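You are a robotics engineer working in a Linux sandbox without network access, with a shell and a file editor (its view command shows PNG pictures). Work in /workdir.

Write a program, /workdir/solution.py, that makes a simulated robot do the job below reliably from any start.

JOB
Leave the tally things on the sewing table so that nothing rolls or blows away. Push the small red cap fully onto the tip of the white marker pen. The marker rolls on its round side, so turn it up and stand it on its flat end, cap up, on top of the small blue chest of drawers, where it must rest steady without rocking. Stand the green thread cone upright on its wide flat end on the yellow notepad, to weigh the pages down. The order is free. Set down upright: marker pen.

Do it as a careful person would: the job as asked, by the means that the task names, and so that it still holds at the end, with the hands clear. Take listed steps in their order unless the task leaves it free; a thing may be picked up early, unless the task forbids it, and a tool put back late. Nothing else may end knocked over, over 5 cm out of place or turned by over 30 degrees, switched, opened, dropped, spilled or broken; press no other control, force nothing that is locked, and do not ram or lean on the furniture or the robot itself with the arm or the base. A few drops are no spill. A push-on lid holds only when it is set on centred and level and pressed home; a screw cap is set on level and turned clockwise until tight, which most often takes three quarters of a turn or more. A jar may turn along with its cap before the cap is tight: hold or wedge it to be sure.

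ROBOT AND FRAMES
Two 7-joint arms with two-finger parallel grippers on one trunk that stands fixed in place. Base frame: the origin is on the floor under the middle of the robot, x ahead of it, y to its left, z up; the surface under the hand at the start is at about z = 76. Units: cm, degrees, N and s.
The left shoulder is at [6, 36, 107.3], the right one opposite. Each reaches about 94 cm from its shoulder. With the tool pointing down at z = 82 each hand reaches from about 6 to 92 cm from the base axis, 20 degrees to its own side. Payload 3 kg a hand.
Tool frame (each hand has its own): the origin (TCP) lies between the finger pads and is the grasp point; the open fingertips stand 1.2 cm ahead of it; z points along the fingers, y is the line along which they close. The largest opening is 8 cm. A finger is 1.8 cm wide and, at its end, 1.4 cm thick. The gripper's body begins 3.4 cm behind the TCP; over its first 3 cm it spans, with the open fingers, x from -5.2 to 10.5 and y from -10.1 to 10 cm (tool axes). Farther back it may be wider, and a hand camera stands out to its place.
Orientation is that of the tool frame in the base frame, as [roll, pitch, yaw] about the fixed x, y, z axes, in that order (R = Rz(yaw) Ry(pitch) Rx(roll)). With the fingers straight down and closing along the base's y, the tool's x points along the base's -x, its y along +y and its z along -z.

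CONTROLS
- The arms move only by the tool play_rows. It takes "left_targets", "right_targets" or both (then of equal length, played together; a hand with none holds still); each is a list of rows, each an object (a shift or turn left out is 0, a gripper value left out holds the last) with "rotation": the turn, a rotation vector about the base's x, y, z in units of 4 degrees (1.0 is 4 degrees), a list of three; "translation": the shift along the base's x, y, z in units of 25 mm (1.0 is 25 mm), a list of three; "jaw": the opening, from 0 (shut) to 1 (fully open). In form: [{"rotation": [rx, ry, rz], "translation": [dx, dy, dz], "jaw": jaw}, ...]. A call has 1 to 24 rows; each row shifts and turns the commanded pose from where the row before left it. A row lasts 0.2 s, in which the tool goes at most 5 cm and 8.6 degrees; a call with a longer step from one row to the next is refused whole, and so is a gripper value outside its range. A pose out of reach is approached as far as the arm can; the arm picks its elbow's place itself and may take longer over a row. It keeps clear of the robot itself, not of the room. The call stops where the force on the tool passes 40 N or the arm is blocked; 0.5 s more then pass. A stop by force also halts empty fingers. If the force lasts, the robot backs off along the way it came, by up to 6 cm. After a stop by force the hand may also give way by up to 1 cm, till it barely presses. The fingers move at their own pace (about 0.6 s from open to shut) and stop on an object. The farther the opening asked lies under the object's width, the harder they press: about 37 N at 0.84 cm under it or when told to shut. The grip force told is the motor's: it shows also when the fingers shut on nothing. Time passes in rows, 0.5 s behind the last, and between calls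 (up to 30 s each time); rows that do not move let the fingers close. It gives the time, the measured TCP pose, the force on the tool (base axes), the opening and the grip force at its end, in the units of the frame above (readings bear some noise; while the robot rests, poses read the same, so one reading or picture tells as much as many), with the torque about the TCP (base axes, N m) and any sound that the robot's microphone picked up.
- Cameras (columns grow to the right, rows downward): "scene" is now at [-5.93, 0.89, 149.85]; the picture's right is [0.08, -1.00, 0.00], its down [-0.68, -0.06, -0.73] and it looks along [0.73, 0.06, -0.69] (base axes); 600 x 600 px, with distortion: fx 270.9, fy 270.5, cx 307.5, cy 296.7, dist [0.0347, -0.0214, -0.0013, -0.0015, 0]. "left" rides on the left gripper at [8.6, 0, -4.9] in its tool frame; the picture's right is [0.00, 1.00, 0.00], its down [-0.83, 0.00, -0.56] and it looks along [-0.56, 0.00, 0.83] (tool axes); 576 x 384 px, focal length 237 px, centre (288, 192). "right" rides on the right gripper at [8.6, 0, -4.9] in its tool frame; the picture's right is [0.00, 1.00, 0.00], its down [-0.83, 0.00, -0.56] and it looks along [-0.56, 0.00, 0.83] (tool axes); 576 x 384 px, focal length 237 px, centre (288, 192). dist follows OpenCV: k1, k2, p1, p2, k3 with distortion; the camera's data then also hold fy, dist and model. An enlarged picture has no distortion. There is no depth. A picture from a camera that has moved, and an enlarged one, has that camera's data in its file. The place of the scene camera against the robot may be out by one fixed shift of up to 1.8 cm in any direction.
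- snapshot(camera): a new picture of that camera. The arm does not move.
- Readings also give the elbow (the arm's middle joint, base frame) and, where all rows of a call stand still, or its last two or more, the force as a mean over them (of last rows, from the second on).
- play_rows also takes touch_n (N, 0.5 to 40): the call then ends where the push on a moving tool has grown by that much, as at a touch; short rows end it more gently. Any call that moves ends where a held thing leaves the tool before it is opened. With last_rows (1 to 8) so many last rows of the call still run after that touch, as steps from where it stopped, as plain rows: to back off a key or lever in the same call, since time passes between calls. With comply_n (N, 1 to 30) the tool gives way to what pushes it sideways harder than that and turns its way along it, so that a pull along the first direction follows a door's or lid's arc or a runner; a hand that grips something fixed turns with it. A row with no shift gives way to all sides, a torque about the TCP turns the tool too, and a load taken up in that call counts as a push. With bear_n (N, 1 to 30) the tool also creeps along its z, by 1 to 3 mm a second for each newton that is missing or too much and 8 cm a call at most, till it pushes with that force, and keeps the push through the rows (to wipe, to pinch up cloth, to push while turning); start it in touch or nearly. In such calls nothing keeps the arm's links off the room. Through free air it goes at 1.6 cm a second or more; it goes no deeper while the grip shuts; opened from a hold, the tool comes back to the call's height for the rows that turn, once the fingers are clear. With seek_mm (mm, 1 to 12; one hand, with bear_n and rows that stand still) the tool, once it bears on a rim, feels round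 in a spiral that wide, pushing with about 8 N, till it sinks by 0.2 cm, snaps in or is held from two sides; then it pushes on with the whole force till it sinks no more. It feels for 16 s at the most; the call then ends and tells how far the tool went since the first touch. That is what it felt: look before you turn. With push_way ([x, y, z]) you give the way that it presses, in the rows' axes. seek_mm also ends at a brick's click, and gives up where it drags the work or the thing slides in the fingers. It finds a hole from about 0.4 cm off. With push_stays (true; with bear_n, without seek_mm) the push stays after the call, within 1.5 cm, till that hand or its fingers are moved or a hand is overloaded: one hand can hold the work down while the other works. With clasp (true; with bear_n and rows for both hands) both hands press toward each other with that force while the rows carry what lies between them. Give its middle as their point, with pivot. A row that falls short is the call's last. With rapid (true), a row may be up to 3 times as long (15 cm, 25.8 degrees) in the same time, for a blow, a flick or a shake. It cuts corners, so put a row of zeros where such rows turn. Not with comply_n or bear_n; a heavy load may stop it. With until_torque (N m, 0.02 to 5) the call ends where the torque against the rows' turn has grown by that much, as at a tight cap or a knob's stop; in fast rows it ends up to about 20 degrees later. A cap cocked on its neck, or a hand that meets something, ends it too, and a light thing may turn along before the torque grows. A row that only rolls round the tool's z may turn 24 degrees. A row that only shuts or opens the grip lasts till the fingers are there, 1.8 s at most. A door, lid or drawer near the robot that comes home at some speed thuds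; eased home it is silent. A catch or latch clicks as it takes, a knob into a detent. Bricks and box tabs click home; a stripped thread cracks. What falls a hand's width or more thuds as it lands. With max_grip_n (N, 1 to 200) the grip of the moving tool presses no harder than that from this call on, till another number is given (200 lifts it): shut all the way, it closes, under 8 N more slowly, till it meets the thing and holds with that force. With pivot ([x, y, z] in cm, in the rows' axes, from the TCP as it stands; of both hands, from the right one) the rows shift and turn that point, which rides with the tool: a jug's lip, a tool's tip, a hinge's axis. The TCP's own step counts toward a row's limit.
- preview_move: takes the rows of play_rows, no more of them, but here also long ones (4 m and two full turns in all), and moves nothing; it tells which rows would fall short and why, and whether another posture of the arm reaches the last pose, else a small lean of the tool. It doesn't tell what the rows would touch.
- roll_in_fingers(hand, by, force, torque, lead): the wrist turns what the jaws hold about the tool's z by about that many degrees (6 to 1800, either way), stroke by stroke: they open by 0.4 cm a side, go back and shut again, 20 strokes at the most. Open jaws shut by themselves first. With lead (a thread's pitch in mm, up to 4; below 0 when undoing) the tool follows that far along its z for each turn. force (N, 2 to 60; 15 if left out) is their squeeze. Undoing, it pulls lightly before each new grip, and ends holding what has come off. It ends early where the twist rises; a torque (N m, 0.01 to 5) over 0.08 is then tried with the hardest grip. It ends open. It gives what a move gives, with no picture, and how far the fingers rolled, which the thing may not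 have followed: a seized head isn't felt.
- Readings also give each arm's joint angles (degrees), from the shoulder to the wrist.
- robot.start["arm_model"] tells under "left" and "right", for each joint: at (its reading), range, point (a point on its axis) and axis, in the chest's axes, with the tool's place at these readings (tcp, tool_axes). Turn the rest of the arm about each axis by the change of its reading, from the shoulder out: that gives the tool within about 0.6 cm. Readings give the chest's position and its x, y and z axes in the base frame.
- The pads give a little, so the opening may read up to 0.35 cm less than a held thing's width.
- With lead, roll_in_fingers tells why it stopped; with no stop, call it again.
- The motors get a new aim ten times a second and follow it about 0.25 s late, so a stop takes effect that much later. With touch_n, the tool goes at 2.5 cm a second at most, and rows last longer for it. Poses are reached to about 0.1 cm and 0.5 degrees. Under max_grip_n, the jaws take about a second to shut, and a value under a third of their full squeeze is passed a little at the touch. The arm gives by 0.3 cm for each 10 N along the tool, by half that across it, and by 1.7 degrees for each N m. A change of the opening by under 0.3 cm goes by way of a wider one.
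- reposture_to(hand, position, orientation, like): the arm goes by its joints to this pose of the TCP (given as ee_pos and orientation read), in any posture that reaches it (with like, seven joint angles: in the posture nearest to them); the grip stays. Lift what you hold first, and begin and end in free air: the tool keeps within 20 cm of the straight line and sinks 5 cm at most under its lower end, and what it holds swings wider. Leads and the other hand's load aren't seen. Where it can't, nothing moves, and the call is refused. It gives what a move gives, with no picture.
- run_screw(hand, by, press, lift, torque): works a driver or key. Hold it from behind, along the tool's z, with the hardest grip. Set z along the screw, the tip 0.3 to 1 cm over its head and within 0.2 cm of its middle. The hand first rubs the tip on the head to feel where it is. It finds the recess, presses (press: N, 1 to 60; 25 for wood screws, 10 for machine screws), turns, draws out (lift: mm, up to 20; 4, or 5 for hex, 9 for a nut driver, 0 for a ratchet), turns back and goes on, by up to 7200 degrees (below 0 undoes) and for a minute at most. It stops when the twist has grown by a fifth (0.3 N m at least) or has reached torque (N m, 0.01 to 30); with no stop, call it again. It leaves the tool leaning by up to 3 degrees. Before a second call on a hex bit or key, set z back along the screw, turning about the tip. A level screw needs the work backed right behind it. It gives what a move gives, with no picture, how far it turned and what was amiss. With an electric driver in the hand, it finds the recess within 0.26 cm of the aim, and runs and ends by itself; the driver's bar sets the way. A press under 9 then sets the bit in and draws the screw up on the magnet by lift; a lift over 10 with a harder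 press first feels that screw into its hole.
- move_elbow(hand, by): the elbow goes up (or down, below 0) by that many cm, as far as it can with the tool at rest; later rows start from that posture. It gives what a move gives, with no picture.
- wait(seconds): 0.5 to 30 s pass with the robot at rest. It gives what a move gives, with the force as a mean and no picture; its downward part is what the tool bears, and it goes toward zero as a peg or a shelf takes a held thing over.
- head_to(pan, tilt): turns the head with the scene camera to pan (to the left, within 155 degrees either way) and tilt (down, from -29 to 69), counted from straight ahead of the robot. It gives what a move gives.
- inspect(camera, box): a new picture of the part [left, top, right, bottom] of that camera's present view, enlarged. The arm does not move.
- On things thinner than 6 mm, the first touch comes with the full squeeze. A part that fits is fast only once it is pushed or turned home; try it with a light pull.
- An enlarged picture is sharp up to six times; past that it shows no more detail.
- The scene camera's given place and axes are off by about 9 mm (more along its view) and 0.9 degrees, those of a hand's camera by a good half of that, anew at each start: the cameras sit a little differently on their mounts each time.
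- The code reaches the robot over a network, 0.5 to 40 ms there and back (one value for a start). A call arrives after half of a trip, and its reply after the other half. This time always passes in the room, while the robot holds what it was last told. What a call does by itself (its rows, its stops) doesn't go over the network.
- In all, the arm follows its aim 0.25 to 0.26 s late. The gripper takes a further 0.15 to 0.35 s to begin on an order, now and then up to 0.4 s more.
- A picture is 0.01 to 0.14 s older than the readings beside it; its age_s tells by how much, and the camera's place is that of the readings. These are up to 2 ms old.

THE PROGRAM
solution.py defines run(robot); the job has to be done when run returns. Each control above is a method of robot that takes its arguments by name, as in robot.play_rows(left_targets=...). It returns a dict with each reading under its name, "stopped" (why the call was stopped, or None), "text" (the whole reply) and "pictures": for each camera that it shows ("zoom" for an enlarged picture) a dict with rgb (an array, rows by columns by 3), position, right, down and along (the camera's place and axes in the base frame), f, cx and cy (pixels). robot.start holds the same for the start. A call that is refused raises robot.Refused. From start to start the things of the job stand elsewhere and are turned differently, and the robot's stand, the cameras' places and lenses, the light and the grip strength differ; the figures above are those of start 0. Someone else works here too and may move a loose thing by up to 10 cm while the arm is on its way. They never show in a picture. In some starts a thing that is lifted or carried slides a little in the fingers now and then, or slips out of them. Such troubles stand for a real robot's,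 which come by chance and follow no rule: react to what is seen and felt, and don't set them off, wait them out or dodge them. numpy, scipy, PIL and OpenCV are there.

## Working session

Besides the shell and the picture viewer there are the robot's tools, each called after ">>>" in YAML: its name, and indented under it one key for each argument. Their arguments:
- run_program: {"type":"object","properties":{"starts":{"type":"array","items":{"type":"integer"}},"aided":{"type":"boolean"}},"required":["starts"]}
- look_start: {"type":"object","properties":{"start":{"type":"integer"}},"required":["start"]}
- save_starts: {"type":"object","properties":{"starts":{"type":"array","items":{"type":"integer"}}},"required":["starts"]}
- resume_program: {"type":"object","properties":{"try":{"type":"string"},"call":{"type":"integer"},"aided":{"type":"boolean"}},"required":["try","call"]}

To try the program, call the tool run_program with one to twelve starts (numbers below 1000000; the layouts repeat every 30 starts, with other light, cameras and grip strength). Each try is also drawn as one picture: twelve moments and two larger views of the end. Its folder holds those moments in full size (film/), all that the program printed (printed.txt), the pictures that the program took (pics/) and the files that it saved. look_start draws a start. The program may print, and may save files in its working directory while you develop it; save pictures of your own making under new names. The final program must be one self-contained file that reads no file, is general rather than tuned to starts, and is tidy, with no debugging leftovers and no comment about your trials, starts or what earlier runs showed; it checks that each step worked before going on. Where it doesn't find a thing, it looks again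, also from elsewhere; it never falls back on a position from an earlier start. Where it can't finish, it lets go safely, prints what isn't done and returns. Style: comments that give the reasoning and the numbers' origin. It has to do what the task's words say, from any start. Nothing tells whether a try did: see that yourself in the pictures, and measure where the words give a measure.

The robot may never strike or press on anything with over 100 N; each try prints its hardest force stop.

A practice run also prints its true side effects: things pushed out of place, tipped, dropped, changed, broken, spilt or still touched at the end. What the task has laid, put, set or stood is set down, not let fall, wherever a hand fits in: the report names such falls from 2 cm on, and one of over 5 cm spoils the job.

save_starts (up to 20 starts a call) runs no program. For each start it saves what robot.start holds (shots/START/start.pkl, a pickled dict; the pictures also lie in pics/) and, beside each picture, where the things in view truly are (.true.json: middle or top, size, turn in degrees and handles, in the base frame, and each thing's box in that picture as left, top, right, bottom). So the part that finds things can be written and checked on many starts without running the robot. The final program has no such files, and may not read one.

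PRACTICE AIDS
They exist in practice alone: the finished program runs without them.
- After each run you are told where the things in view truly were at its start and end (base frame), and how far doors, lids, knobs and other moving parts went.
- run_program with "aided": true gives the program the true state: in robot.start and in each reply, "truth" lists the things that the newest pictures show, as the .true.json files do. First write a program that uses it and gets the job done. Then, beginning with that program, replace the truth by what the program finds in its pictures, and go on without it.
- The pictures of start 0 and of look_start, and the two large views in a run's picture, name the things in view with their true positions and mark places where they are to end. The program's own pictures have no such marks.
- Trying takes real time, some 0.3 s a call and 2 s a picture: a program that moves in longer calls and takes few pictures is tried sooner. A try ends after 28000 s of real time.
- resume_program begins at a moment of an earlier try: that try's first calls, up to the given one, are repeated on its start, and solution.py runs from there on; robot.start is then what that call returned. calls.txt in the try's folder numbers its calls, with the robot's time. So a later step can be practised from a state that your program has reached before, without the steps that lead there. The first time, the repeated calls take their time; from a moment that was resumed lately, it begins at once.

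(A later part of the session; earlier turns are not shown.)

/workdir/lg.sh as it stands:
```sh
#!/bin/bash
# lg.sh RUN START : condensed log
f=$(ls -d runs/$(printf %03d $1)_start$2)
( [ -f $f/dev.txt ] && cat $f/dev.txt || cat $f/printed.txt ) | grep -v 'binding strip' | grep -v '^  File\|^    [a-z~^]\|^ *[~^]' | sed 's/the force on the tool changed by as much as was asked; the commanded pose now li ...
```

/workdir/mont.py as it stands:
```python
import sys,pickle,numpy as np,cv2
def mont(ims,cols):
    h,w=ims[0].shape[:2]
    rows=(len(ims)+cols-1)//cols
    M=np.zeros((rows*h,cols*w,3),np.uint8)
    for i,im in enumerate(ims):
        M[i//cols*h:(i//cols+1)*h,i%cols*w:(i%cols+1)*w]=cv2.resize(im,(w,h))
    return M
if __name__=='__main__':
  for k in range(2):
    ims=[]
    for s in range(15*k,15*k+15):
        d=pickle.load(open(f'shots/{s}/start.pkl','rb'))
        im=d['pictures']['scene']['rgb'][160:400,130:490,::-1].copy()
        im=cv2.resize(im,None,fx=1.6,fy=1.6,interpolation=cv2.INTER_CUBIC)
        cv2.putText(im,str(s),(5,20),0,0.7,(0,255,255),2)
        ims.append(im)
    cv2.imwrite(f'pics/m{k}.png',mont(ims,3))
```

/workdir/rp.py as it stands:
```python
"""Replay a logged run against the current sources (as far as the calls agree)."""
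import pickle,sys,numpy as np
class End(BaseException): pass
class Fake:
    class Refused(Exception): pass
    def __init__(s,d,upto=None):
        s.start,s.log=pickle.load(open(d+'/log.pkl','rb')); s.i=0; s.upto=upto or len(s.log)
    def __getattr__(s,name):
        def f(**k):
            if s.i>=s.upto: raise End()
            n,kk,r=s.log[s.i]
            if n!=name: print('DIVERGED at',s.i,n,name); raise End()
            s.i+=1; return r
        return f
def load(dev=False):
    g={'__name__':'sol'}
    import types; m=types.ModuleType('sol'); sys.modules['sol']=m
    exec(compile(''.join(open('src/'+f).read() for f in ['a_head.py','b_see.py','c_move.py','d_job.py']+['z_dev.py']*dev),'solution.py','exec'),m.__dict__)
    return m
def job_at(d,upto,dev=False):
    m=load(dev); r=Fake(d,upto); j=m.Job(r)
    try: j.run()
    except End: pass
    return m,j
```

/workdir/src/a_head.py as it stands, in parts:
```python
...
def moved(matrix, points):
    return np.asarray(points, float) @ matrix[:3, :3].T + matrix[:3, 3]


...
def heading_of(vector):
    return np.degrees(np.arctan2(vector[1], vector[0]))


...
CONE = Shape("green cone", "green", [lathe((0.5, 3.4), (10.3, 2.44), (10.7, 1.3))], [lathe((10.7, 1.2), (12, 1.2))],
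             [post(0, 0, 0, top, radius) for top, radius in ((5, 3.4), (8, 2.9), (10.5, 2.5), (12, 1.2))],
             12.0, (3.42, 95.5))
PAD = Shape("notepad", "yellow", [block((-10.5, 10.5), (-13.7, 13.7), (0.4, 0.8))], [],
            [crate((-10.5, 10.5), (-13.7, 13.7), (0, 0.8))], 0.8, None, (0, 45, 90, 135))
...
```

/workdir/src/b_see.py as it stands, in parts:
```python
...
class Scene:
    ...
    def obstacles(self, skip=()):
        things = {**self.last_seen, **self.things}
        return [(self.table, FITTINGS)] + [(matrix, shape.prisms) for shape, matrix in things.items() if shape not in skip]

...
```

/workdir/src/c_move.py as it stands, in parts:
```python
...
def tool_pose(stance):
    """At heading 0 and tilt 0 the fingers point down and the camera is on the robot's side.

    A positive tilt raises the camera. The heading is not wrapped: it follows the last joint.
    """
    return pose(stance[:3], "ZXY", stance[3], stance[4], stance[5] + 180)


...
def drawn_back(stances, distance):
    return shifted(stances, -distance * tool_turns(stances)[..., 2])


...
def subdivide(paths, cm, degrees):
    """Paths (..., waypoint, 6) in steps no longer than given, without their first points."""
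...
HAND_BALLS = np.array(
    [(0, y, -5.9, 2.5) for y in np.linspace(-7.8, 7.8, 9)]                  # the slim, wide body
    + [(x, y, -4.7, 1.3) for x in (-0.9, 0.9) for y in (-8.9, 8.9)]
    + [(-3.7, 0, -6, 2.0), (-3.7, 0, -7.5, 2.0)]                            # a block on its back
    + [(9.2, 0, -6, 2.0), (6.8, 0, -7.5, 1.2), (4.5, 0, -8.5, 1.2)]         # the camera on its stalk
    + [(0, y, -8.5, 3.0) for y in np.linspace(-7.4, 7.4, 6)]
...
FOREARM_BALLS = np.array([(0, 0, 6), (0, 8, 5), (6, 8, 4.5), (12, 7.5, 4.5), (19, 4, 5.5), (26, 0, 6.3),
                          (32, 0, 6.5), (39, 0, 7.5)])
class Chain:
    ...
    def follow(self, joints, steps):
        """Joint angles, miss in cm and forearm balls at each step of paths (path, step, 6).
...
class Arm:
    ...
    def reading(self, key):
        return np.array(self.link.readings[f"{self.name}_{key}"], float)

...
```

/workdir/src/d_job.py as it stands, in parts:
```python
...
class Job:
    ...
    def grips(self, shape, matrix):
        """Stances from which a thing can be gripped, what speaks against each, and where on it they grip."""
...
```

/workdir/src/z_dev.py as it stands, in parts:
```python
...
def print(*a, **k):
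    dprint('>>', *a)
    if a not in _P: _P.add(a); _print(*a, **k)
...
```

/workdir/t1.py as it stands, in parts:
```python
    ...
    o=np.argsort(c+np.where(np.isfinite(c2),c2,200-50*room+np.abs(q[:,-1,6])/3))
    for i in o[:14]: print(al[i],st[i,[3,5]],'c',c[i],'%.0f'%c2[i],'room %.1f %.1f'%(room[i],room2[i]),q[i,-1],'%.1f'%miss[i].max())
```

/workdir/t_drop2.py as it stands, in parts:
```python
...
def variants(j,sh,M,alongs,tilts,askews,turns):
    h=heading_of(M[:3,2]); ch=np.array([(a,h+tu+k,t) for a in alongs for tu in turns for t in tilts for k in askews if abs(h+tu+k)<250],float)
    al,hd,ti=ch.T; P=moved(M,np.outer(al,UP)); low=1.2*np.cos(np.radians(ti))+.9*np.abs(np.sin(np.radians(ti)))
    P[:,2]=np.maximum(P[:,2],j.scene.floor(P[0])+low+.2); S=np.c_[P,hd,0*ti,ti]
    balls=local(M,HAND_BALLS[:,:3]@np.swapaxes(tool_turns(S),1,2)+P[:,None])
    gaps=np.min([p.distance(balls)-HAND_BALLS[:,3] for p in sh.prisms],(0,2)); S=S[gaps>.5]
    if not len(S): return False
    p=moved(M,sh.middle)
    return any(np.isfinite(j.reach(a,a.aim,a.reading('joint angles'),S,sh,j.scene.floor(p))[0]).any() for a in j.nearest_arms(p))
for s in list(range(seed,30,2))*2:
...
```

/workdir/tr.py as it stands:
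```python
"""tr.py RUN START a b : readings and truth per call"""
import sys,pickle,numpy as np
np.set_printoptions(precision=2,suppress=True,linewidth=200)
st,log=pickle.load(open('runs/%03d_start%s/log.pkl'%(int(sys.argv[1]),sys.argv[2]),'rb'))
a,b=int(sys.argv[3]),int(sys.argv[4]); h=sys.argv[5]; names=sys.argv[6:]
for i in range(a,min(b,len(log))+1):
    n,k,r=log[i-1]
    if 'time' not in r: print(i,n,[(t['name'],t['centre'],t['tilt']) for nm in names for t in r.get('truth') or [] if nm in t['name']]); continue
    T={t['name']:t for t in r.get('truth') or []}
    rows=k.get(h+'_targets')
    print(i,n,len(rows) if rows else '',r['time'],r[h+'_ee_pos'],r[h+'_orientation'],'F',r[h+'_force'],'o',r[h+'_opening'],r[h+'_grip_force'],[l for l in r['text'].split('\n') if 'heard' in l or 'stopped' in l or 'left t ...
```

View /workdir/runs/025_start38/film.png

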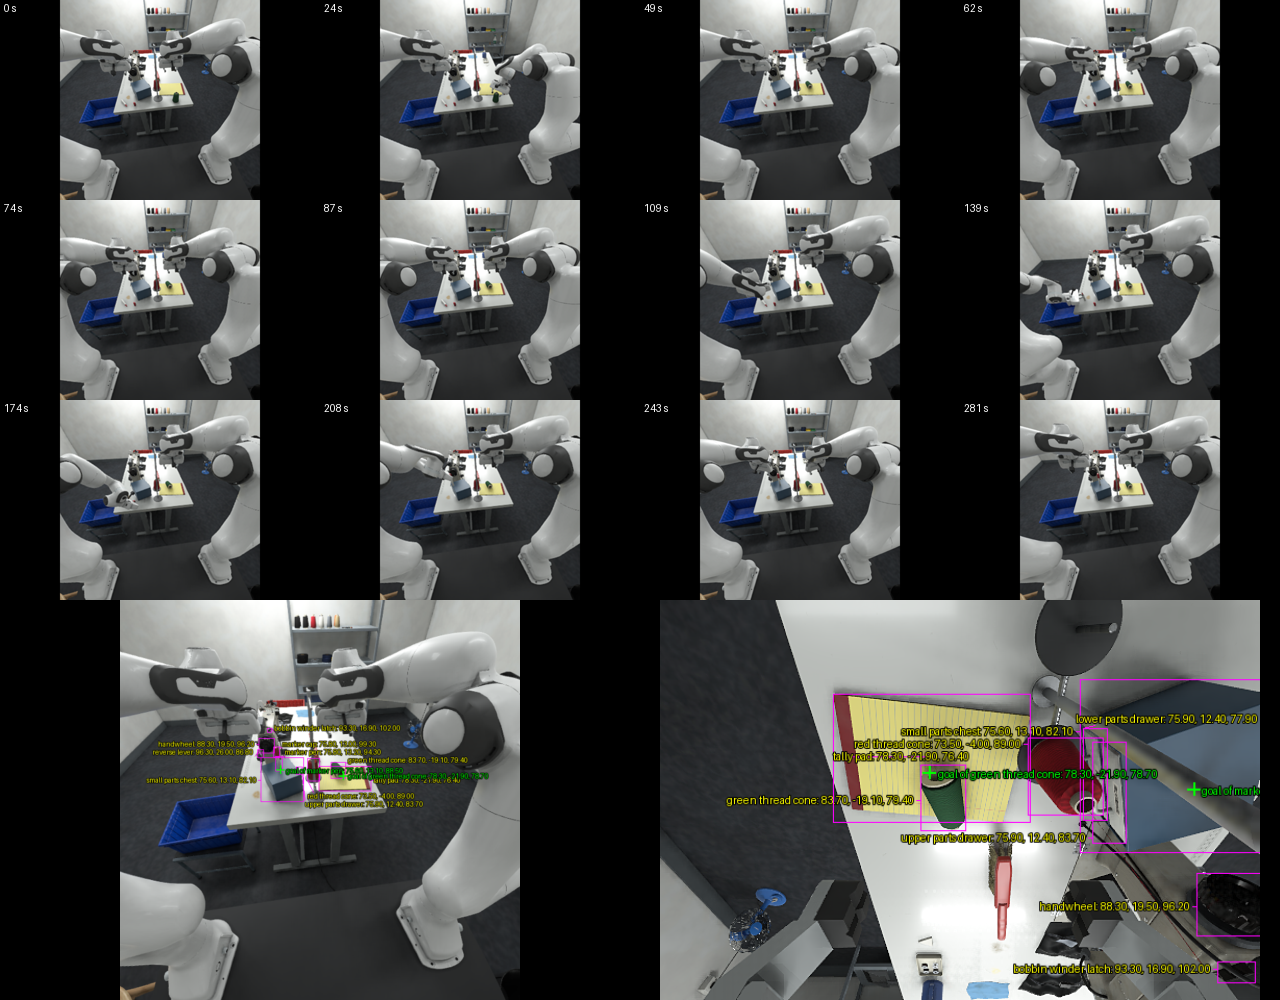

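```bash
cd /workdir && cat t_drop.py; cat t_drop2.py; cat > /tmp/d2.py <<'EOF'
from rp import *
np.set_printoptions(precision=1,suppress=True,linewidth=200)
m,j=job_at('runs/025_start38',24)
globals().update({k:v for k,v in m.__dict__.items() if not k.startswith('__')})
arm=j.arms[1]
M=j.scene.things.get(CONE,j.scene.last_seen.get(CONE)); print(M, heading_of(M[:3,2]))
st,c,al=j.grips(CONE,M)
for s,cc,a in zip(st,c,al):
    if a!=7 or abs((s[3]-heading_of(M[:3,2]))%180)>1: continue
    away=drawn_back(s,7)
    steps=subdivide(np.array([[arm.aim,away,s]]),4,10)
    q,miss,fa=arm.chain.follow(arm.reading('joint angles')[None],steps)
    T=tool_pose(s)
    room=arm.room(moved(T,HAND_BALLS[:,:3]),HAND_BALLS[:,3],j.scene.obstacles(skip=(CONE,PAD)),76.8)
    print(s,cc,'q',q[0,-1].round(),'miss %.1f'%miss.max(),'room %.1f'%room,'forearm %.1f'%arm.room(fa[0,-1],FOREARM_BALLS[:,2],j.scene.obstacles(),76))
EOF
PYTHONPATH=.:$PYTHONPATH python3 /tmp/d2.py
```

```text
"""feasibility of picking up dropped things"""
from t_plan import *
import collections
seed=int(sys.argv[1]); rng=np.random.default_rng(seed); out=collections.defaultdict(list)
def lay(j,sh,a,b,spread):
    sc=j.scene
    while True:
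        p=a+(b-a)*rng.uniform()+np.r_[rng.normal(0,spread,2),0]; p[2]=95; fl=sc.floor(p)
        M=pose((p[0],p[1],fl+sh.lying[0]),'ZYZ',rng.uniform(0,360),sh.lying[1],rng.uniform(0,360))@pose(-UP*sh.height/2)
        pts=moved(M,np.outer(np.linspace(0,sh.height,7),UP))
        if not all(sc.on_table(q,1) for q in pts[2:5]): continue
        if min(pr.distance(local(X,pts)).min() for X,prs in sc.obstacles(skip=(sh,PAD)) for pr in prs)<sh.lying[0]-.05: continue
        if fl>80 and not sc.over(CHEST,p,1.5): continue
        return M
for s in range(seed,30,2):
  for kind in sys.argv[2:]:
    j=setup(s); th=j.scene.things; c0=th[CAP][:3,3]; mid=moved(th[PEN],PEN.middle); spot=j.free_spots(PEN,mid)[0][0]
    if kind=='pen': sh=PEN; th[PEN]=lay(j,PEN,moved(th[PEN],UP*6),spot,4); st=lambda:[(j.free_spots(PEN,mid),0)]
    if kind=='cap': sh=CAP; th[PEN]=pose(spot); th[CAP]=lay(j,CAP,c0,spot,4); st=lambda:[([(j.neck_top(),0)],0)]
    if kind=='capped': sh=CAPPED; del th[PEN],th[CAP]; th[CAPPED]=lay(j,CAPPED,spot,th[CHEST][:3,3],5); st=lambda:[(j.spots_on(CHEST),0)]
    if kind=='cone': sh=CONE; th[CONE]=lay(j,CONE,th[CONE][:3,3],th[PAD][:3,3],4); st=lambda:[(j.spots_on(PAD),0)]
    p=moved(th[sh],sh.middle)
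    full=any(len(j.plan(a,sh,st())) for a in j.nearest_arms(p))
    bare=full or any(len(j.plan(a,sh,[])) for a in j.nearest_arms(p))
    gap=CHEST.prisms[0].distance(local(th[CHEST],moved(th[sh],UP*sh.height/2)))
    out[kind].append('ok' if full else f"{s}:{'stage' if bare else 'GRIP'}({gap:.0f},z{p[2]:.0f})")
for k,v in out.items(): print(k,' '.join(v))
"""which extra grips would help with dropped things"""
from t_plan import *
exec(open('t_drop.py').read().split('for s in range')[0].split('\n',2)[2])
def variants(j,sh,M,alongs,tilts,askews,turns):
    h=heading_of(M[:3,2]); ch=np.array([(a,h+tu+k,t) for a in alongs for tu in turns for t in tilts for k in askews if abs(h+tu+k)<250],float)
    al,hd,ti=ch.T; P=moved(M,np.outer(al,UP)); low=1.2*np.cos(np.radians(ti))+.9*np.abs(np.sin(np.radians(ti)))
    P[:,2]=np.maximum(P[:,2],j.scene.floor(P[0])+low+.2); S=np.c_[P,hd,0*ti,ti]
    balls=local(M,HAND_BALLS[:,:3]@np.swapaxes(tool_turns(S),1,2)+P[:,None])
    gaps=np.min([p.distance(balls)-HAND_BALLS[:,3] for p in sh.prisms],(0,2)); S=S[gaps>.5]
    if not len(S): return False
    p=moved(M,sh.middle)
    return any(np.isfinite(j.reach(a,a.aim,a.reading('joint angles'),S,sh,j.scene.floor(p))[0]).any() for a in j.nearest_arms(p))
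for s in list(range(seed,30,2))*2:
  for kind in sys.argv[2:]:
    j=setup(s); th=j.scene.things; c0=th[CAP][:3,3]; mid=moved(th[PEN],PEN.middle); spot=j.free_spots(PEN,mid)[0][0]
    if kind=='pen': sh=PEN; th[PEN]=lay(j,PEN,moved(th[PEN],UP*6),spot,4)
    if kind=='cap': sh=CAP; th[PEN]=pose(spot); th[CAP]=lay(j,CAP,c0,spot,4)
    if kind=='capped': sh=CAPPED; del th[PEN],th[CAP]; th[CAPPED]=lay(j,CAPPED,spot,th[CHEST][:3,3],5)
    if kind=='cone': sh=CONE; th[CONE]=lay(j,CONE,th[CONE][:3,3],th[PAD][:3,3],4)
    A=list(GRIPS[sh].lying); M=th[sh]; K=(0,) if sh is CONE else (0,-12,12,-24,24); T=(-5,-12,-18,-25); wide=(0,-12,12,-24,24,-36,36,-48,48)[:5 if sh is CONE else 9]
    A2={CAP:A,CONE:[4,7,8.5,9.5]}.get(sh,[1.5,4,6.5,8.2,11.5 if sh is CAPPED else 8.3])
    for name,args in [('base',(A,T,K,(-180,180))),('tilt',(A,(-35,-25,-15,-5,5,15),K,(-180,180))),('askew',(A,(-35,-25,-15,-5,5,15),wide,(-180,180))),
        ('along',(A2,(-35,-25,-15,-5,5,15),wide,(-180,180))),('any',(A2,(-35,-20,0,20,40),wide,(-360,-180,0,180,360))),('ends',([2.35],(-35,-20,0,20,40),(0,),(-270,-90,90,270)))]:
        if (name!='ends' or sh is CAP) and variants(j,sh,M,*args): break
    else: name='none%d(%.0f,z%.0f)'%(s,CHEST.prisms[0].distance(local(th[CHEST],moved(M,UP*sh.height/2))),M[2,3])
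    out[kind].append(name)
for k,v in out.items(): print(k,dict(collections.Counter(v)))
Setback: the green cone is no longer in the fingers.
[[ -0.   -0.2   1.   78.6]
 [ -0.4   0.9   0.2 -20.1]
 [ -0.9  -0.4  -0.1  80.2]
 [  0.    0.    0.    1. ]] 10.678679376567741
[  85.5  -18.9   79.5 -169.3   -0.   -35. ] inf q [1113.  122.  736.  704.  256.  798. -228.] miss 117.8 room 0.4 forearm -9.0
[ 85.5 -18.9  79.5 190.7  -0.  -35. ] inf q [ 1800.    98. -1306. -1798.   736.   945.  -762.] miss 127.1 room 0.4 forearm 14.7
[  85.5  -18.9   79.5 -169.3   -0.   -25. ] inf q [ 12.  45.   1.  90.   0.  70. 181.] miss 40.6 room 2.3 forearm 5.4
[ 85.5 -18.9  79.5 190.7  -0.  -25. ] inf q [-1785.  1469.  1008.  3041.  1177.   259.  -489.] miss 134.0 room 2.3 forearm 19.4
[  85.5  -18.9   79.5 -169.3   -0.   -18. ] inf q [ 20.  58. -12.  67.  12.  74. 175.] miss 12.2 room 3.6 forearm 3.9
[ 85.5 -18.9  79.5 190.7  -0.  -18. ] inf q [  10.   76.   11.   34.  -10.   88. -175.] miss 31.2 room 3.6 forearm 3.4
[  85.5  -18.9   79.5 -169.3   -0.   -12. ] inf q [ 13.  86.  -4.  16.   4.  90. 181.] miss 11.8 room 4.7 forearm 3.7
[ 85.5 -18.9  79.5 190.7  -0.  -12. ] inf q [  13.  110.    3.  -29.   -3.  110. -179.] miss 32.7 room 4.7 forearm 4.2
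[  85.5  -18.9   79.5 -169.3   -0.    -5. ] inf q [ 20.  68. -15.  51.  16.  68. 176.] miss 4.3 room 5.5 forearm 2.4
[ 85.5 -18.9  79.5 190.7  -0.   -5. ] inf q [  12.   67.    1.   50.   -1.   67. -178.] miss 27.1 room 5.5 forearm 3.4
[  85.5  -18.9   79.5 -169.3    0.     5. ] inf q [ 24.  76. -28.  42.  30.  62. 173.] miss 0.0 room 4.9 forearm 1.0
[ 85.5 -18.9  79.5 190.7   0.    5. ] inf q [  12.   91.    5.   10.   -5.   74. -178.] miss 16.3 room 4.9 forearm 2.0
[  85.5  -18.9   79.5 -169.3    0.    15. ] inf q [ 30.  68. -28.  62.  35.  42. 166.] miss 0.0 room 4.3 forearm -0.4
[ 85.5 -18.9  79.5 190.7   0.   15. ] inf q [  14.  104.   18.  -11.  -17.   71. -180.] miss 34.7 room 4.3 forearm 1.7
```

```bash
cd /workdir && sed -i 's/sc.on_table(q,1)/sc.from_edge(q)>1/' t_drop.py; export OMP_NUM_THREADS=1; (timeout 550 python3 t_drop.py 0 cone cone pen cap capped > /tmp/p0.txt 2>&1 & timeout 550 python3 t_drop.py 1 cone cone pen cap capped > /tmp/p1.txt 2>&1; wait; cat /tmp/p0.txt /tmp/p1.txt); for r in 18 19 20 21 22 25; do grep -H "SLIP green" runs/0${r}_*/dev.txt | cut -c6-140; done
```

```text
cone ok ok ok ok ok ok 6:stage(38,z80) 6:stage(35,z80) ok ok 10:stage(22,z80) 10:GRIP(25,z80) ok ok ok 14:stage(35,z80) 16:GRIP(36,z80) ok ok ok 20:GRIP(24,z80) ok 22:GRIP(41,z80) ok ok ok 26:GRIP(29,z80) ok ok ok
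pen ok ok ok ok ok ok ok ok ok ok ok ok ok ok ok
cap ok 2:GRIP(11,z77) 4:GRIP(4,z77) ok ok ok 12:GRIP(7,z77) 14:GRIP(12,z77) 16:GRIP(12,z77) ok 20:GRIP(11,z77) 22:GRIP(4,z77) ok 26:GRIP(7,z77) ok
capped ok ok 4:stage(7,z77) ok ok 10:GRIP(3,z77) 12:stage(1,z89) 14:GRIP(5,z77) ok ok 20:stage(8,z77) ok ok 26:GRIP(8,z77) ok
cone ok ok ok ok ok ok ok ok ok ok ok 11:GRIP(33,z80) ok ok ok ok ok ok ok ok ok ok ok ok ok ok ok 27:GRIP(31,z79) ok ok
pen 1:stage(11,z77) ok ok 7:GRIP(5,z77) ok ok ok ok ok 19:GRIP(8,z77) ok ok ok ok ok
cap ok ok ok ok ok 11:GRIP(5,z77) 13:GRIP(9,z77) ok ok ok ok ok 25:GRIP(7,z77) ok ok
capped ok ok 5:stage(7,z77) ok ok ok ok 15:stage(7,z77) ok ok ok ok ok ok ok
019_start18/dev.txt:      #19 SLIP green cone by [ -6.18 -11.66   5.97] z [58.8, -26.1, 78.6] tilt 95 open 0.01 F 29.1 t=35.7
019_start18/dev.txt:      #42 SLIP green cone by [-2.16 -2.6   9.7 ] z [62.6, -25.3, 78.6] tilt 95 open 0.0 F 27.9 t=69.3
019_start20/dev.txt:      #14 SLIP green cone by [-4.03 -0.19  3.28] z [56.9, -12.5, 82.0] tilt 0 open 0.02 F 24.7 t=32.2
019_start21/dev.txt:      #29 SLIP green cone by [-4.01 -0.87  3.42] z [60.5, -34.7, 82.0] tilt 0 open 0.0 F 18.9 t=55.4
021_start29/dev.txt:      #23 SLIP green cone by [-3.68  0.61  2.29] z [88.9, -33.0, 82.8] tilt 0 open 5.01 F 0.1 t=46.4
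021_start29/dev.txt:      #24 SLIP green cone by [-0.54 -0.76 -0.75] z [88.9, -33.0, 82.8] tilt 0 open 0.02 F 29.8 t=47.6
025_start38/dev.txt:      #19 SLIP green cone by [-2.34 -0.43  2.93] z [76.7, -20.6, 83.4] tilt 19 open 1.28 F 35.5 t=36.9
025_start38/dev.txt:      #21 SLIP green cone by [-0.34  0.33  0.61] z [77.4, -20.4, 83.4] tilt 24 open 0.0 F 25.6 t=38.9
```

```bash
cd /workdir && ./lg.sh 25 30 190 | sed -n 10,26p;  python3 tr.py 25 30 17 26 right green | cut -c1-200; echo; ./lg.sh 25 39 190 | sed -n '/#8[0-9] /,/#11[0-9] /p' | head -40
```

```text
 #7 look 0.6s right chest [-0.06 0.33] | notep [0.29 1.16] | cap [-0.2 -0.01 0.05] | marke [-0.29 -0.03]L | green [0.01 0.09]
 #8 focus 0.4s green cone True [-0.02 0.] tilt 0.0/0 at [60.3, -30.9, 82.0]
 #8 plan 2.7s right green cone [(-60, 45), (-75, 60), (-75, 45), (-45, 45), (-60, 60), (-90, 60)]
 #9 travel 0.0s right #0 [ 62.76 -35.18 90.15 -60. 0. 45. ] q [-5 33 -5 99 35 83 34] t=23.3
 #10 focus 0.4s green cone True [0.04 0.03] tilt 0.0/0 at [60.3, -30.9, 82.0]
 #12 focus 0.4s green cone True [-0.04 0.12] tilt 0.0/0 at [60.3, -30.9, 82.0]
>> Setback: the green cone is no longer in the fingers.
 #17 STOP stopped in row 2 (right hand): TOUCH []
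 #20 look 0.5s right chest [-0.06 0.33] | notep [0.29 1.16] | cap [-0.2 -0.01 0.05] | marke [-0.29 -0.03]L | green [0.06 0.06]
 #20 give_up_load 0.6s 
#20 recover 0.6s 
 #20 plan 2.4s right green cone [(-60, 45), (-75, 45), (-75, 60), (-90, 60), (-45, 45), (-60, 60)]
 #21 travel 0.0s right #0 [ 62.33 -35.43 91. -60. 0. 45. ] q [ -6 31 -5 100 35 83 34] t=42.9
 #22 look 0.6s right chest [-0.06 0.33] | notep [0.29 1.16] | cap [-0.2 -0.01 0.05] | marke [-0.29 -0.03]L | green [0.06 0.06]
 #23 focus 0.4s green cone True [ 0.04 -0.05] tilt 0.0/0 at [59.8, -31.2, 82.0]
 #23 plan 2.7s right green cone [(-60, 45), (-75, 60), (-75, 45), (-45, 45), (-60, 60), (-90, 60)]
 #24 travel 0.0s right #0 [ 62.31 -35.54 90.15 -60. 0. 45. ] q [ -6 32 -5 101 35 83 33] t=47.8
17 play_rows 15 35.1 [60.22, -30.75, 89.03] [-179.7, -45.1, 119.8] F [-1.1, 0.0, 0.7] o 3.9 42.1 ["stopped in row 2 (right hand): the force on the tool changed by as much as was asked; the commanded p
18 play_rows 3 36.6 [60.21, -30.76, 89.02] [-179.8, -45.1, 119.8] F [0.6, 0.0, 0.0] o 8.02 0.0 [] [('green thread cone', [59.8, -31.2, 82.0], 0)]
19 play_rows 8 38.7 [60.19, -30.75, 92.95] [-179.8, -45.1, 119.8] F [0.2, 0.9, 0.1] o 8.02 0.1 [] [('green thread cone', [59.8, -31.2, 82.0], 0)]
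20 snapshot [('green thread cone', [59.8, -31.2, 82.0], 0)]
21 play_rows 3 42.9 [62.35, -35.47, 90.95] [179.7, -44.8, 120.2] F [0.8, 0.2, 0.3] o 8.02 0.1 [] [('green thread cone', [59.8, -31.2, 82.0], 0)]
22 snapshot [('green thread cone', [59.8, -31.2, 82.0], 0)]
23 inspect [('green thread cone', [59.8, -31.2, 82.0], 0)]
24 play_rows 3 47.8 [62.26, -35.46, 90.17] [179.7, -44.8, 120.2] F [-0.1, 0.9, 0.1] o 8.02 0.0 [] [('green thread cone', [59.8, -31.2, 82.0], 0)]
25 inspect [('green thread cone', [59.8, -31.2, 82.0], 0)]
26 play_rows 13 51.4 [60.08, -31.59, 85.63] [179.7, -44.8, 120.2] F [-0.3, 0.0, 0.5] o 8.02 0.2 [] [('green thread cone', [59.8, -31.2, 82.0], 0)]

#80 travel 0.1s left #0 [ 70.62 31.12 92.9 -60. 0.28 28.75] q [ -8 40 26 83 -37 84 -33] t=146.4
#82 travel 0.0s left #0 [ 71.12 30.25 92.9 -60. 0.28 28.75] q [ -7 42 25 81 -37 85 -33] t=148.3
#83 look 0.3s left chest [ 0.17 -0.23] | notep [ 0.33 -0.92] | green [-0.05 0.01] | marke [-0. -0.09]
#84 check_hold 0.9s cap along 2.57 off [0.09 0.04 0.05] ang 28.7 0.4 clipy -0.69 open 1.72 [-0.33 0.47 0.07] tilt 0.4/15 at [71.4, 29.7, 92.6]
#84 focus 0.4s marker pen True [ 0.02 -0.03] tilt 0.0/0 at [70.6, 31.3, 82.1]
 #86 STOP stopped in row 14 (left hand): TOUCH []
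 #89 STOP stopped in row 3 (left hand): TOUCH []
#90 slip_on 0.1s False pen [70.6, 31.3, 82.1] 0 cap [70.9, 30.7, 92.5]
#91 travel 0.0s left #0 [ 70.64 31.16 92.82 -60. 0.41 28.65] q [ -9 40 26 83 -37 84 -34] t=164.6
#93 travel 0.0s left #0 [ 71.14 30.3 92.82 -60. 0.41 28.65] q [ -8 42 25 81 -36 85 -33] t=166.5
#94 look 0.3s left chest [ 0.17 -0.23] | notep [ 0.33 -0.92] | green [-0.05 0.01] | marke [ 0.02 -0.03]
#95 check_hold 0.9s cap along 2.51 off [0.11 0.04 0.06] ang 28.5 0.5 clipy -0.67 open 1.72 [-0.35 0.47 0.14] tilt 0.4/14 at [71.4, 29.8, 92.5]
#95 focus 0.5s marker pen True [ 0.02 -0.04] tilt 0.0/0 at [70.6, 31.3, 82.1]
 #97 STOP stopped in row 12 (left hand): TOUCH []
 #100 STOP stopped in row 3 (left hand): TOUCH []
#101 slip_on 0.1s False pen [70.6, 31.3, 82.1] 0 cap [71.0, 30.5, 92.6]
#102 travel 0.0s left #0 [ 70.65 31.13 92.76 -60. 0.51 28.54] q [ -8 40 24 84 -36 83 -34] t=183.1
#104 travel 0.0s left #0 [ 71.14 30.28 92.76 -60. 0.51 28.54] q [ -6 41 24 82 -36 84 -34] t=184.9
#105 look 0.3s left chest [ 0.17 -0.23] | notep [ 0.33 -0.92] | green [-0.05 0.01] | marke [ 0.02 -0.04]
#106 check_hold 0.8s cap along 2.45 off [0.12 0.05 0.07] ang 28.4 0.6 clipy -0.66 open 1.72 [-0.35 0.51 0.26] tilt 0.4/14 at [71.4, 29.7, 92.4]
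#106 focus 0.5s marker pen True [ 0.02 -0.01] tilt 0.0/0 at [70.6, 31.3, 82.1]
 #108 STOP stopped in row 13 (left hand): TOUCH []
 #110 STOP stopped in row 15 (left hand): TOUCH []
```

```bash
cd /workdir && ./lg.sh 25 39 190 | sed -n '/#6[0-9] plan/,/#80 /p'; ./lg.sh 25 39 190 | sed -n '/#111 /,$p' | cut -c1-150 | grep -v ' look\| travel' | head -40; python3 tr.py 25 39 68 76 left cap | cut -c1-200; cat pv.py | head -30
```

```text
 #64 plan 7.6s left cap [(-45, 15), (-75, -12), (-60, 15), (-45, 15), (-75, -12), (90, 15)]
 #66 travel 0.3s left #0 [ 64.49 18.65 91. -45. 0. 15. ] q [-10 33 33 100 -26 68 -11] t=119.0
 #67 look 0.4s left cap [ 0.25 -0.03 0.05] | chest [ 0.17 -0.23] | notep [ 0.33 -0.92] | green [-0.05 0.01] | marke [-0. -0.09]
 #68 focus 1.4s cap True [ 0.17 -0.07 0.05] tilt 0.0/0 at [63.0, 19.8, 78.3]
 #68 plan 7.6s left cap [(-75, -12), (-45, 15), (-60, 15), (-45, 15), (-75, -12), (-90, -12)]
 #69 travel 0.1s left #0 [ 64.41 18.61 85.26 -45. 0. 15. ] q [ -8 38 31 100 -28 63 -9] t=129.7
 #70 focus 1.3s cap True [ 0.03 -0.02 0.05] tilt 0.0/0 at [63.0, 19.8, 78.3]
 #72 focus 1.5s cap True [-0.05 0.08 0.05] tilt 0.0/0 at [63.0, 19.8, 78.3]
 #76 check_hold 0.9s cap along 2.65 off [0.08 0.02 0.04] ang 28.8 0.3 clipy -0.70 open 1.73 [-0.38 0.35 -0.1 ] tilt 13.7/1 at [63.4, 19.6, 80.9]
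#76 take 21.2s 
#80 travel 0.1s left #0 [ 70.62 31.12 92.9 -60. 0.28 28.75] q [ -8 40 26 83 -37 84 -33] t=146.4
68 inspect [('marker cap', [63.0, 19.8, 78.3], 0)]
69 play_rows 4 129.7 [64.47, 18.57, 85.33] [179.9, -15.1, 135.1] F [0.3, -0.4, 0.0] o 4.45 0.0 [] [('marker cap', [63.0, 19.8, 78.3], 0)]
70 inspect [('marker cap', [63.0, 19.8, 78.3], 0)]
71 play_rows 13 134.2 [63.23, 19.76, 79.23] [179.9, -15.1, 135.1] F [0.2, 0.6, -0.6] o 4.45 0.0 [] [('marker cap', [63.0, 19.8, 78.3], 0)]
72 inspect [('marker cap', [63.0, 19.8, 78.3], 0)]
73 play_rows 8 137.8 [63.04, 19.98, 78.53] [179.9, -15.1, 135.1] F [-0.4, 0.4, 0.5] o 4.45 0.1 [] [('marker cap', [63.0, 19.8, 78.3], 0)]
74 play_rows 3 139.5 [63.04, 20.01, 78.54] [179.9, -15.1, 135.1] F [-1.0, 0.1, 0.6] o 1.73 21.6 [] [('marker cap', [63.5, 19.5, 78.4], 1)]
75 play_rows 3 140.7 [63.02, 20.09, 81.08] [179.9, -15.1, 135.1] F [-0.3, 0.2, 0.2] o 1.73 21.9 [] [('marker cap', [63.4, 19.6, 80.9], 1)]
76 inspect [('marker cap', [63.4, 19.6, 80.9], 1)]
"""pv.py run:start:call:name ... : pictures with the true outline of a thing"""
from t_hold import *
from mont import mont
ims=[]
for a in sys.argv[1:]:
    r,s,c,nm=a.split(':'); R=Run('runs/%03d_start%s'%(int(r),s)).to(int(c)); arm=R.arm(); v=arm.view_of(R.pic())
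    n=[k for k in N if nm in k][0]; sh=N[n]; M=true_pose(R.T[n],sh)
    im=R.pic()['rgb'][...,::-1].copy()
    cs,_=cv2.findContours(v.paint([moved(M,p) for p in sh.coloured]).astype(np.uint8),cv2.RETR_LIST,cv2.CHAIN_APPROX_NONE)
    cv2.drawContours(im,cs,-1,(0,255,255),1)
    im=cv2.resize(im,(480,320),interpolation=cv2.INTER_AREA); cv2.putText(im,a,(5,20),0,.6,(0,255,255),2); ims.append(im)
cv2.imwrite('pics/show.png',mont(ims,3 if len(ims)>4 else 2))
```

```bash
cd /workdir && cat t_hold.py; cat t_held.py; python3 pv.py 25:39:72:cap 25:39:76:cap 25:39:84:cap 25:39:95:cap; ./lg.sh 25 39 150 | sed -n '/#110 /,$p' | grep -v ' look\| travel' | head -30
```

```text
"""in-hand fits on logged pictures"""
from rp import *
import glob
np.set_printoptions(precision=2,suppress=True,linewidth=200)
m=load(); globals().update({k:v for k,v in m.__dict__.items() if not k.startswith('__')})
N={'marker pen':PEN,'marker cap':CAP,'small parts chest':CHEST,'green thread cone':CONE,'tally pad':PAD}
def true_pose(t,sh):
    M=(pose(t['centre'],'ZY',t['yaw']+90,90) if sh is PEN and t['tilt']>45 else pose(t['centre'],'Z',t['yaw']+90*(sh is CAP)))@pose(-UP*sh.height/2)
    return M@pose((-.2,0,0)) if sh is CAP else M
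class Run:
    def __init__(s,d):
        s.r=Fake(d); s.j=Job(s.r); st=s.r.start; P=st['pictures']
        T=find_table([a.view_of(P[a.name]) for a in s.j.arms]+[s.j.scene_view(P['scene'])])
        s.j.scene=Scene(T); s.i=0; s.T={t['name']:t for t in st['truth']}
        for a,o in zip(s.j.arms,s.j.arms[::-1]): a.scene,a.other=s.j.scene,o
    def to(s,i):
        while s.i<i:
            s.n,s.k,s.rep=s.r.log[s.i]; s.j.link.readings.update(s.rep); s.i+=1
            s.T.update({t['name']:t for t in s.rep.get('truth') or []})
        return s
    def pic(s): return s.rep['pictures'].get('zoom') or s.rep['pictures'][s.k['camera']]
    def arm(s): return s.j.arms[s.k['camera']=='right']
def show(H):
    a=H[:3,2]; s=-H[:3,3]@a
    return f"along {s:.2f} off {moved(H,UP*s)} ang {np.degrees(np.arctan2(a[0],-a[2])):.1f} {np.degrees(np.arcsin(a[1])):.1f}"
if __name__=='__main__':
  for d,name,g,calls in [('016_start3','marker pen',37,(40,42,44)),('016_start5','green thread cone',11,(14,)),('016_start5','green thread cone',27,(30,32)),
     ('016_start4','marker pen',44,(47,49)),('015_start0','marker cap',54,(57,60,68,70)),('016_start4','marker cap',73,(76,79,87,89))]:
    R=Run('runs/'+d).to(g); arm=R.arm(); sh=N[name]
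    H=m.settled(np.linalg.inv(arm.pose)@true_pose(R.T[name],sh)); print(d,name,show(H))
    for c in calls:
        R.to(c); e,H=R.j.scene.match_held(arm.view_of(R.pic()),sh,arm.pose,H); M=arm.pose@H; t=R.T[name]
        print('  ',c,'%.3f'%e,show(H),moved(M,UP*sh.height/2)-t['centre'],'tilt %.1f'%np.degrees(np.arccos(M[2,2])),t['tilt'])
"""replay every check_hold of the logs, starting from the true hold of the moment before"""
from t_hold import *
import re,collections
res=collections.defaultdict(list)
def truth(R,sh,prev_axis):
    t=R.T[{CAP:'marker cap',CAPPED:'marker cap',PEN:'marker pen',CONE:'green thread cone'}[sh]]
    return np.array(t['centre']),t['tilt']
for d in sys.argv[1:]:
    R=Run(d); txt=open(d+'/dev.txt').read(); H=None; last=None
    ev=re.findall(r'#(\d+) (focus|check_hold) \S+ (marker pen|cap |capped marker|green cone)',txt)
    for c,kind,nm in ev:
        c=int(c); sh={'marker pen':PEN,'cap ':CAP,'capped marker':CAPPED,'green cone':CONE}[nm]
        if kind=='focus':
            if c<R.i: continue
            R.to(c); t=R.T[{CAP:'marker cap',CAPPED:'marker cap',PEN:'marker pen',CONE:'green thread cone'}[sh]]
            if c+2<=len(R.r.log) and any((R.r.log[k][1].get(h+'_targets') or [{}])[0].get('jaw')==0 for k in (c,c+1) if k<len(R.r.log) for h in HANDS):
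                arm=R.arm(); ok=t['tilt']<2 or sh is PEN and t['tilt']>88
                M=true_pose(t,sh); R.to(c+2); H=(sh,m.settled(np.linalg.inv(arm.pose)@M)) if ok and sh is not CAPPED else None
            continue
        if c<R.i or H is None: continue
        R.to(c)
        if R.n!='inspect': continue
        arm=R.arm()
        if sh is CAPPED and H[0] is CAP: H=(sh,H[1]@pose(-UP*BARREL_TOP))
        if H[0] is not sh or arm.opening>7: continue
        arm.load,arm.hold=H
        e,X=R.j.scene.match_held(arm.view_of(R.pic()),sh,arm.pose,H[1]); M=arm.pose@X
        arm.load=None; cen,tilt=truth(R,sh,0); p=moved(M,UP*(sh.height/2 if sh is not CAPPED else 11.1)+np.array([.17,0,0])*(sh in(CAP,CAPPED)))
        res[nm].append((e,np.linalg.norm(p-cen),abs(np.degrees(np.arccos(M[2,2]))-tilt),d[6:],c)); H=(sh,X) if e<GOOD_FIT else H
for k,v in res.items():
    a=np.array([x[:3] for x in v]); print(k,len(a),*[np.percentile(a[:,i],[50,90,100]) for i in range(3)])
    print('   ',[(round(float(x[0]),2),round(float(x[1]),2),round(float(x[2]),1))+x[3:] for x in v if x[0]>.27 or x[1]>.35 or x[2]>2.5][:10])
 #110 STOP stopped in row 15 (left hand): TOUCH []
#112 slip_on 0.1s False pen [70.6, 31.6, 82.1] 0 cap [70.9, 30.6, 92.2]
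#117 check_hold 0.8s cap along 2.44 off [0.12 0.04 0.07] ang 28.4 0.7 clipy -0.63 open 1.72 [-0.3 0.47 0.21] tilt 0.2/14 at [71.4, 29.8, 92.2]
#117 focus 0.4s marker pen True [-0.01 0.05] tilt 0.0/0 at [70.6, 31.6, 82.1]
 #119 STOP stopped in row 14 (left hand): TOUCH []
 #121 STOP stopped in row 11 (left hand): TOUCH []
#123 slip_on 0.1s False pen [70.3, 32.5, 82.1] 0 cap [70.8, 31.0, 92.2]
#127 check_hold 1.0s cap along 2.43 off [0.12 0.04 0.07] ang 28.4 0.7 clipy -0.63 open 1.72 [-0.36 0.52 0.24] tilt 0.2/14 at [71.3, 30.1, 92.4]
#127 focus 0.5s marker pen False n/a
>> Setback: the marker pen is out of sight, and a search needs empty hands.
 #128 check_hold 0.7s cap along 2.41 off [0.15 0.06 0.08] ang 28.3 0.7 clipy -0.65 open 1.72 [-0.37 0.45 0.26] tilt 0.2/14 at [71.3, 30.2, 92.4]
 #137 check_hold 0.8s cap along 2.31 off [0.17 0.02 0.09] ang 28.3 0.6 clipy -0.64 open 1.71 [0.66 0.22 0.38] tilt 0.3/14 at [67.6, 23.0, 80.6]
 #140 STOP stopped in row 13 (left hand): TOUCH []
 #146 focus 1.2s cap True [-0.03 -0.04 0.05] tilt 0.0/0 at [68.2, 23.1, 78.3]
 #146 set_down 3.3s 
#146 recover 4.0s 
#149 peer 1.3s 
 #149 plan 6.0s left cap [(-165, 30), (-165, 30), (-165, 45), (-150, 45), (-165, 45), (-165, 15)]
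 #152 focus 1.1s cap True [-0.05 -0.06 0.05] tilt 0.0/0 at [68.2, 23.1, 78.3]
 #152 plan 5.7s left cap [(-165, 30), (-165, 30), (-165, 45), (-165, 45), (-150, 45), (-180, 45)]
 #154 focus 1.2s cap True [-0.02 -0.04 0.05] tilt 0.0/0 at [68.2, 23.1, 78.3]
 #156 focus 1.0s cap True [ 0.04 -0.03 0.05] tilt 0.0/0 at [68.2, 23.1, 78.3]
 #160 check_hold 0.7s cap along 2.25 off [0.02 0. 0.01] ang 29.9 0.2 clipy -0.18 open 1.73 [0.12 0.05 0.09] tilt 0.4/1 at [68.2, 22.8, 80.8]
#160 take 16.3s 
#170 check_hold 0.7s cap along 2.20 off [0.04 0.01 0.02] ang 30.0 0.1 clipy -0.21 open 1.73 [ 0.14 -0.01 0.17] tilt 0.2/1 at [69.3, 32.0, 92.5]
#170 focus 0.3s marker pen True [0. 0.03] tilt 0.0/0 at [70.3, 32.5, 82.1]
 #172 STOP stopped in row 13 (left hand): TOUCH []
#175 slip_on 0.1s True pen [70.2, 32.7, 82.1] 1 cap [69.9, 32.6, 88.7]
 #176 STOP None ['heard: snap']
#176 press_home 0.0s 
```

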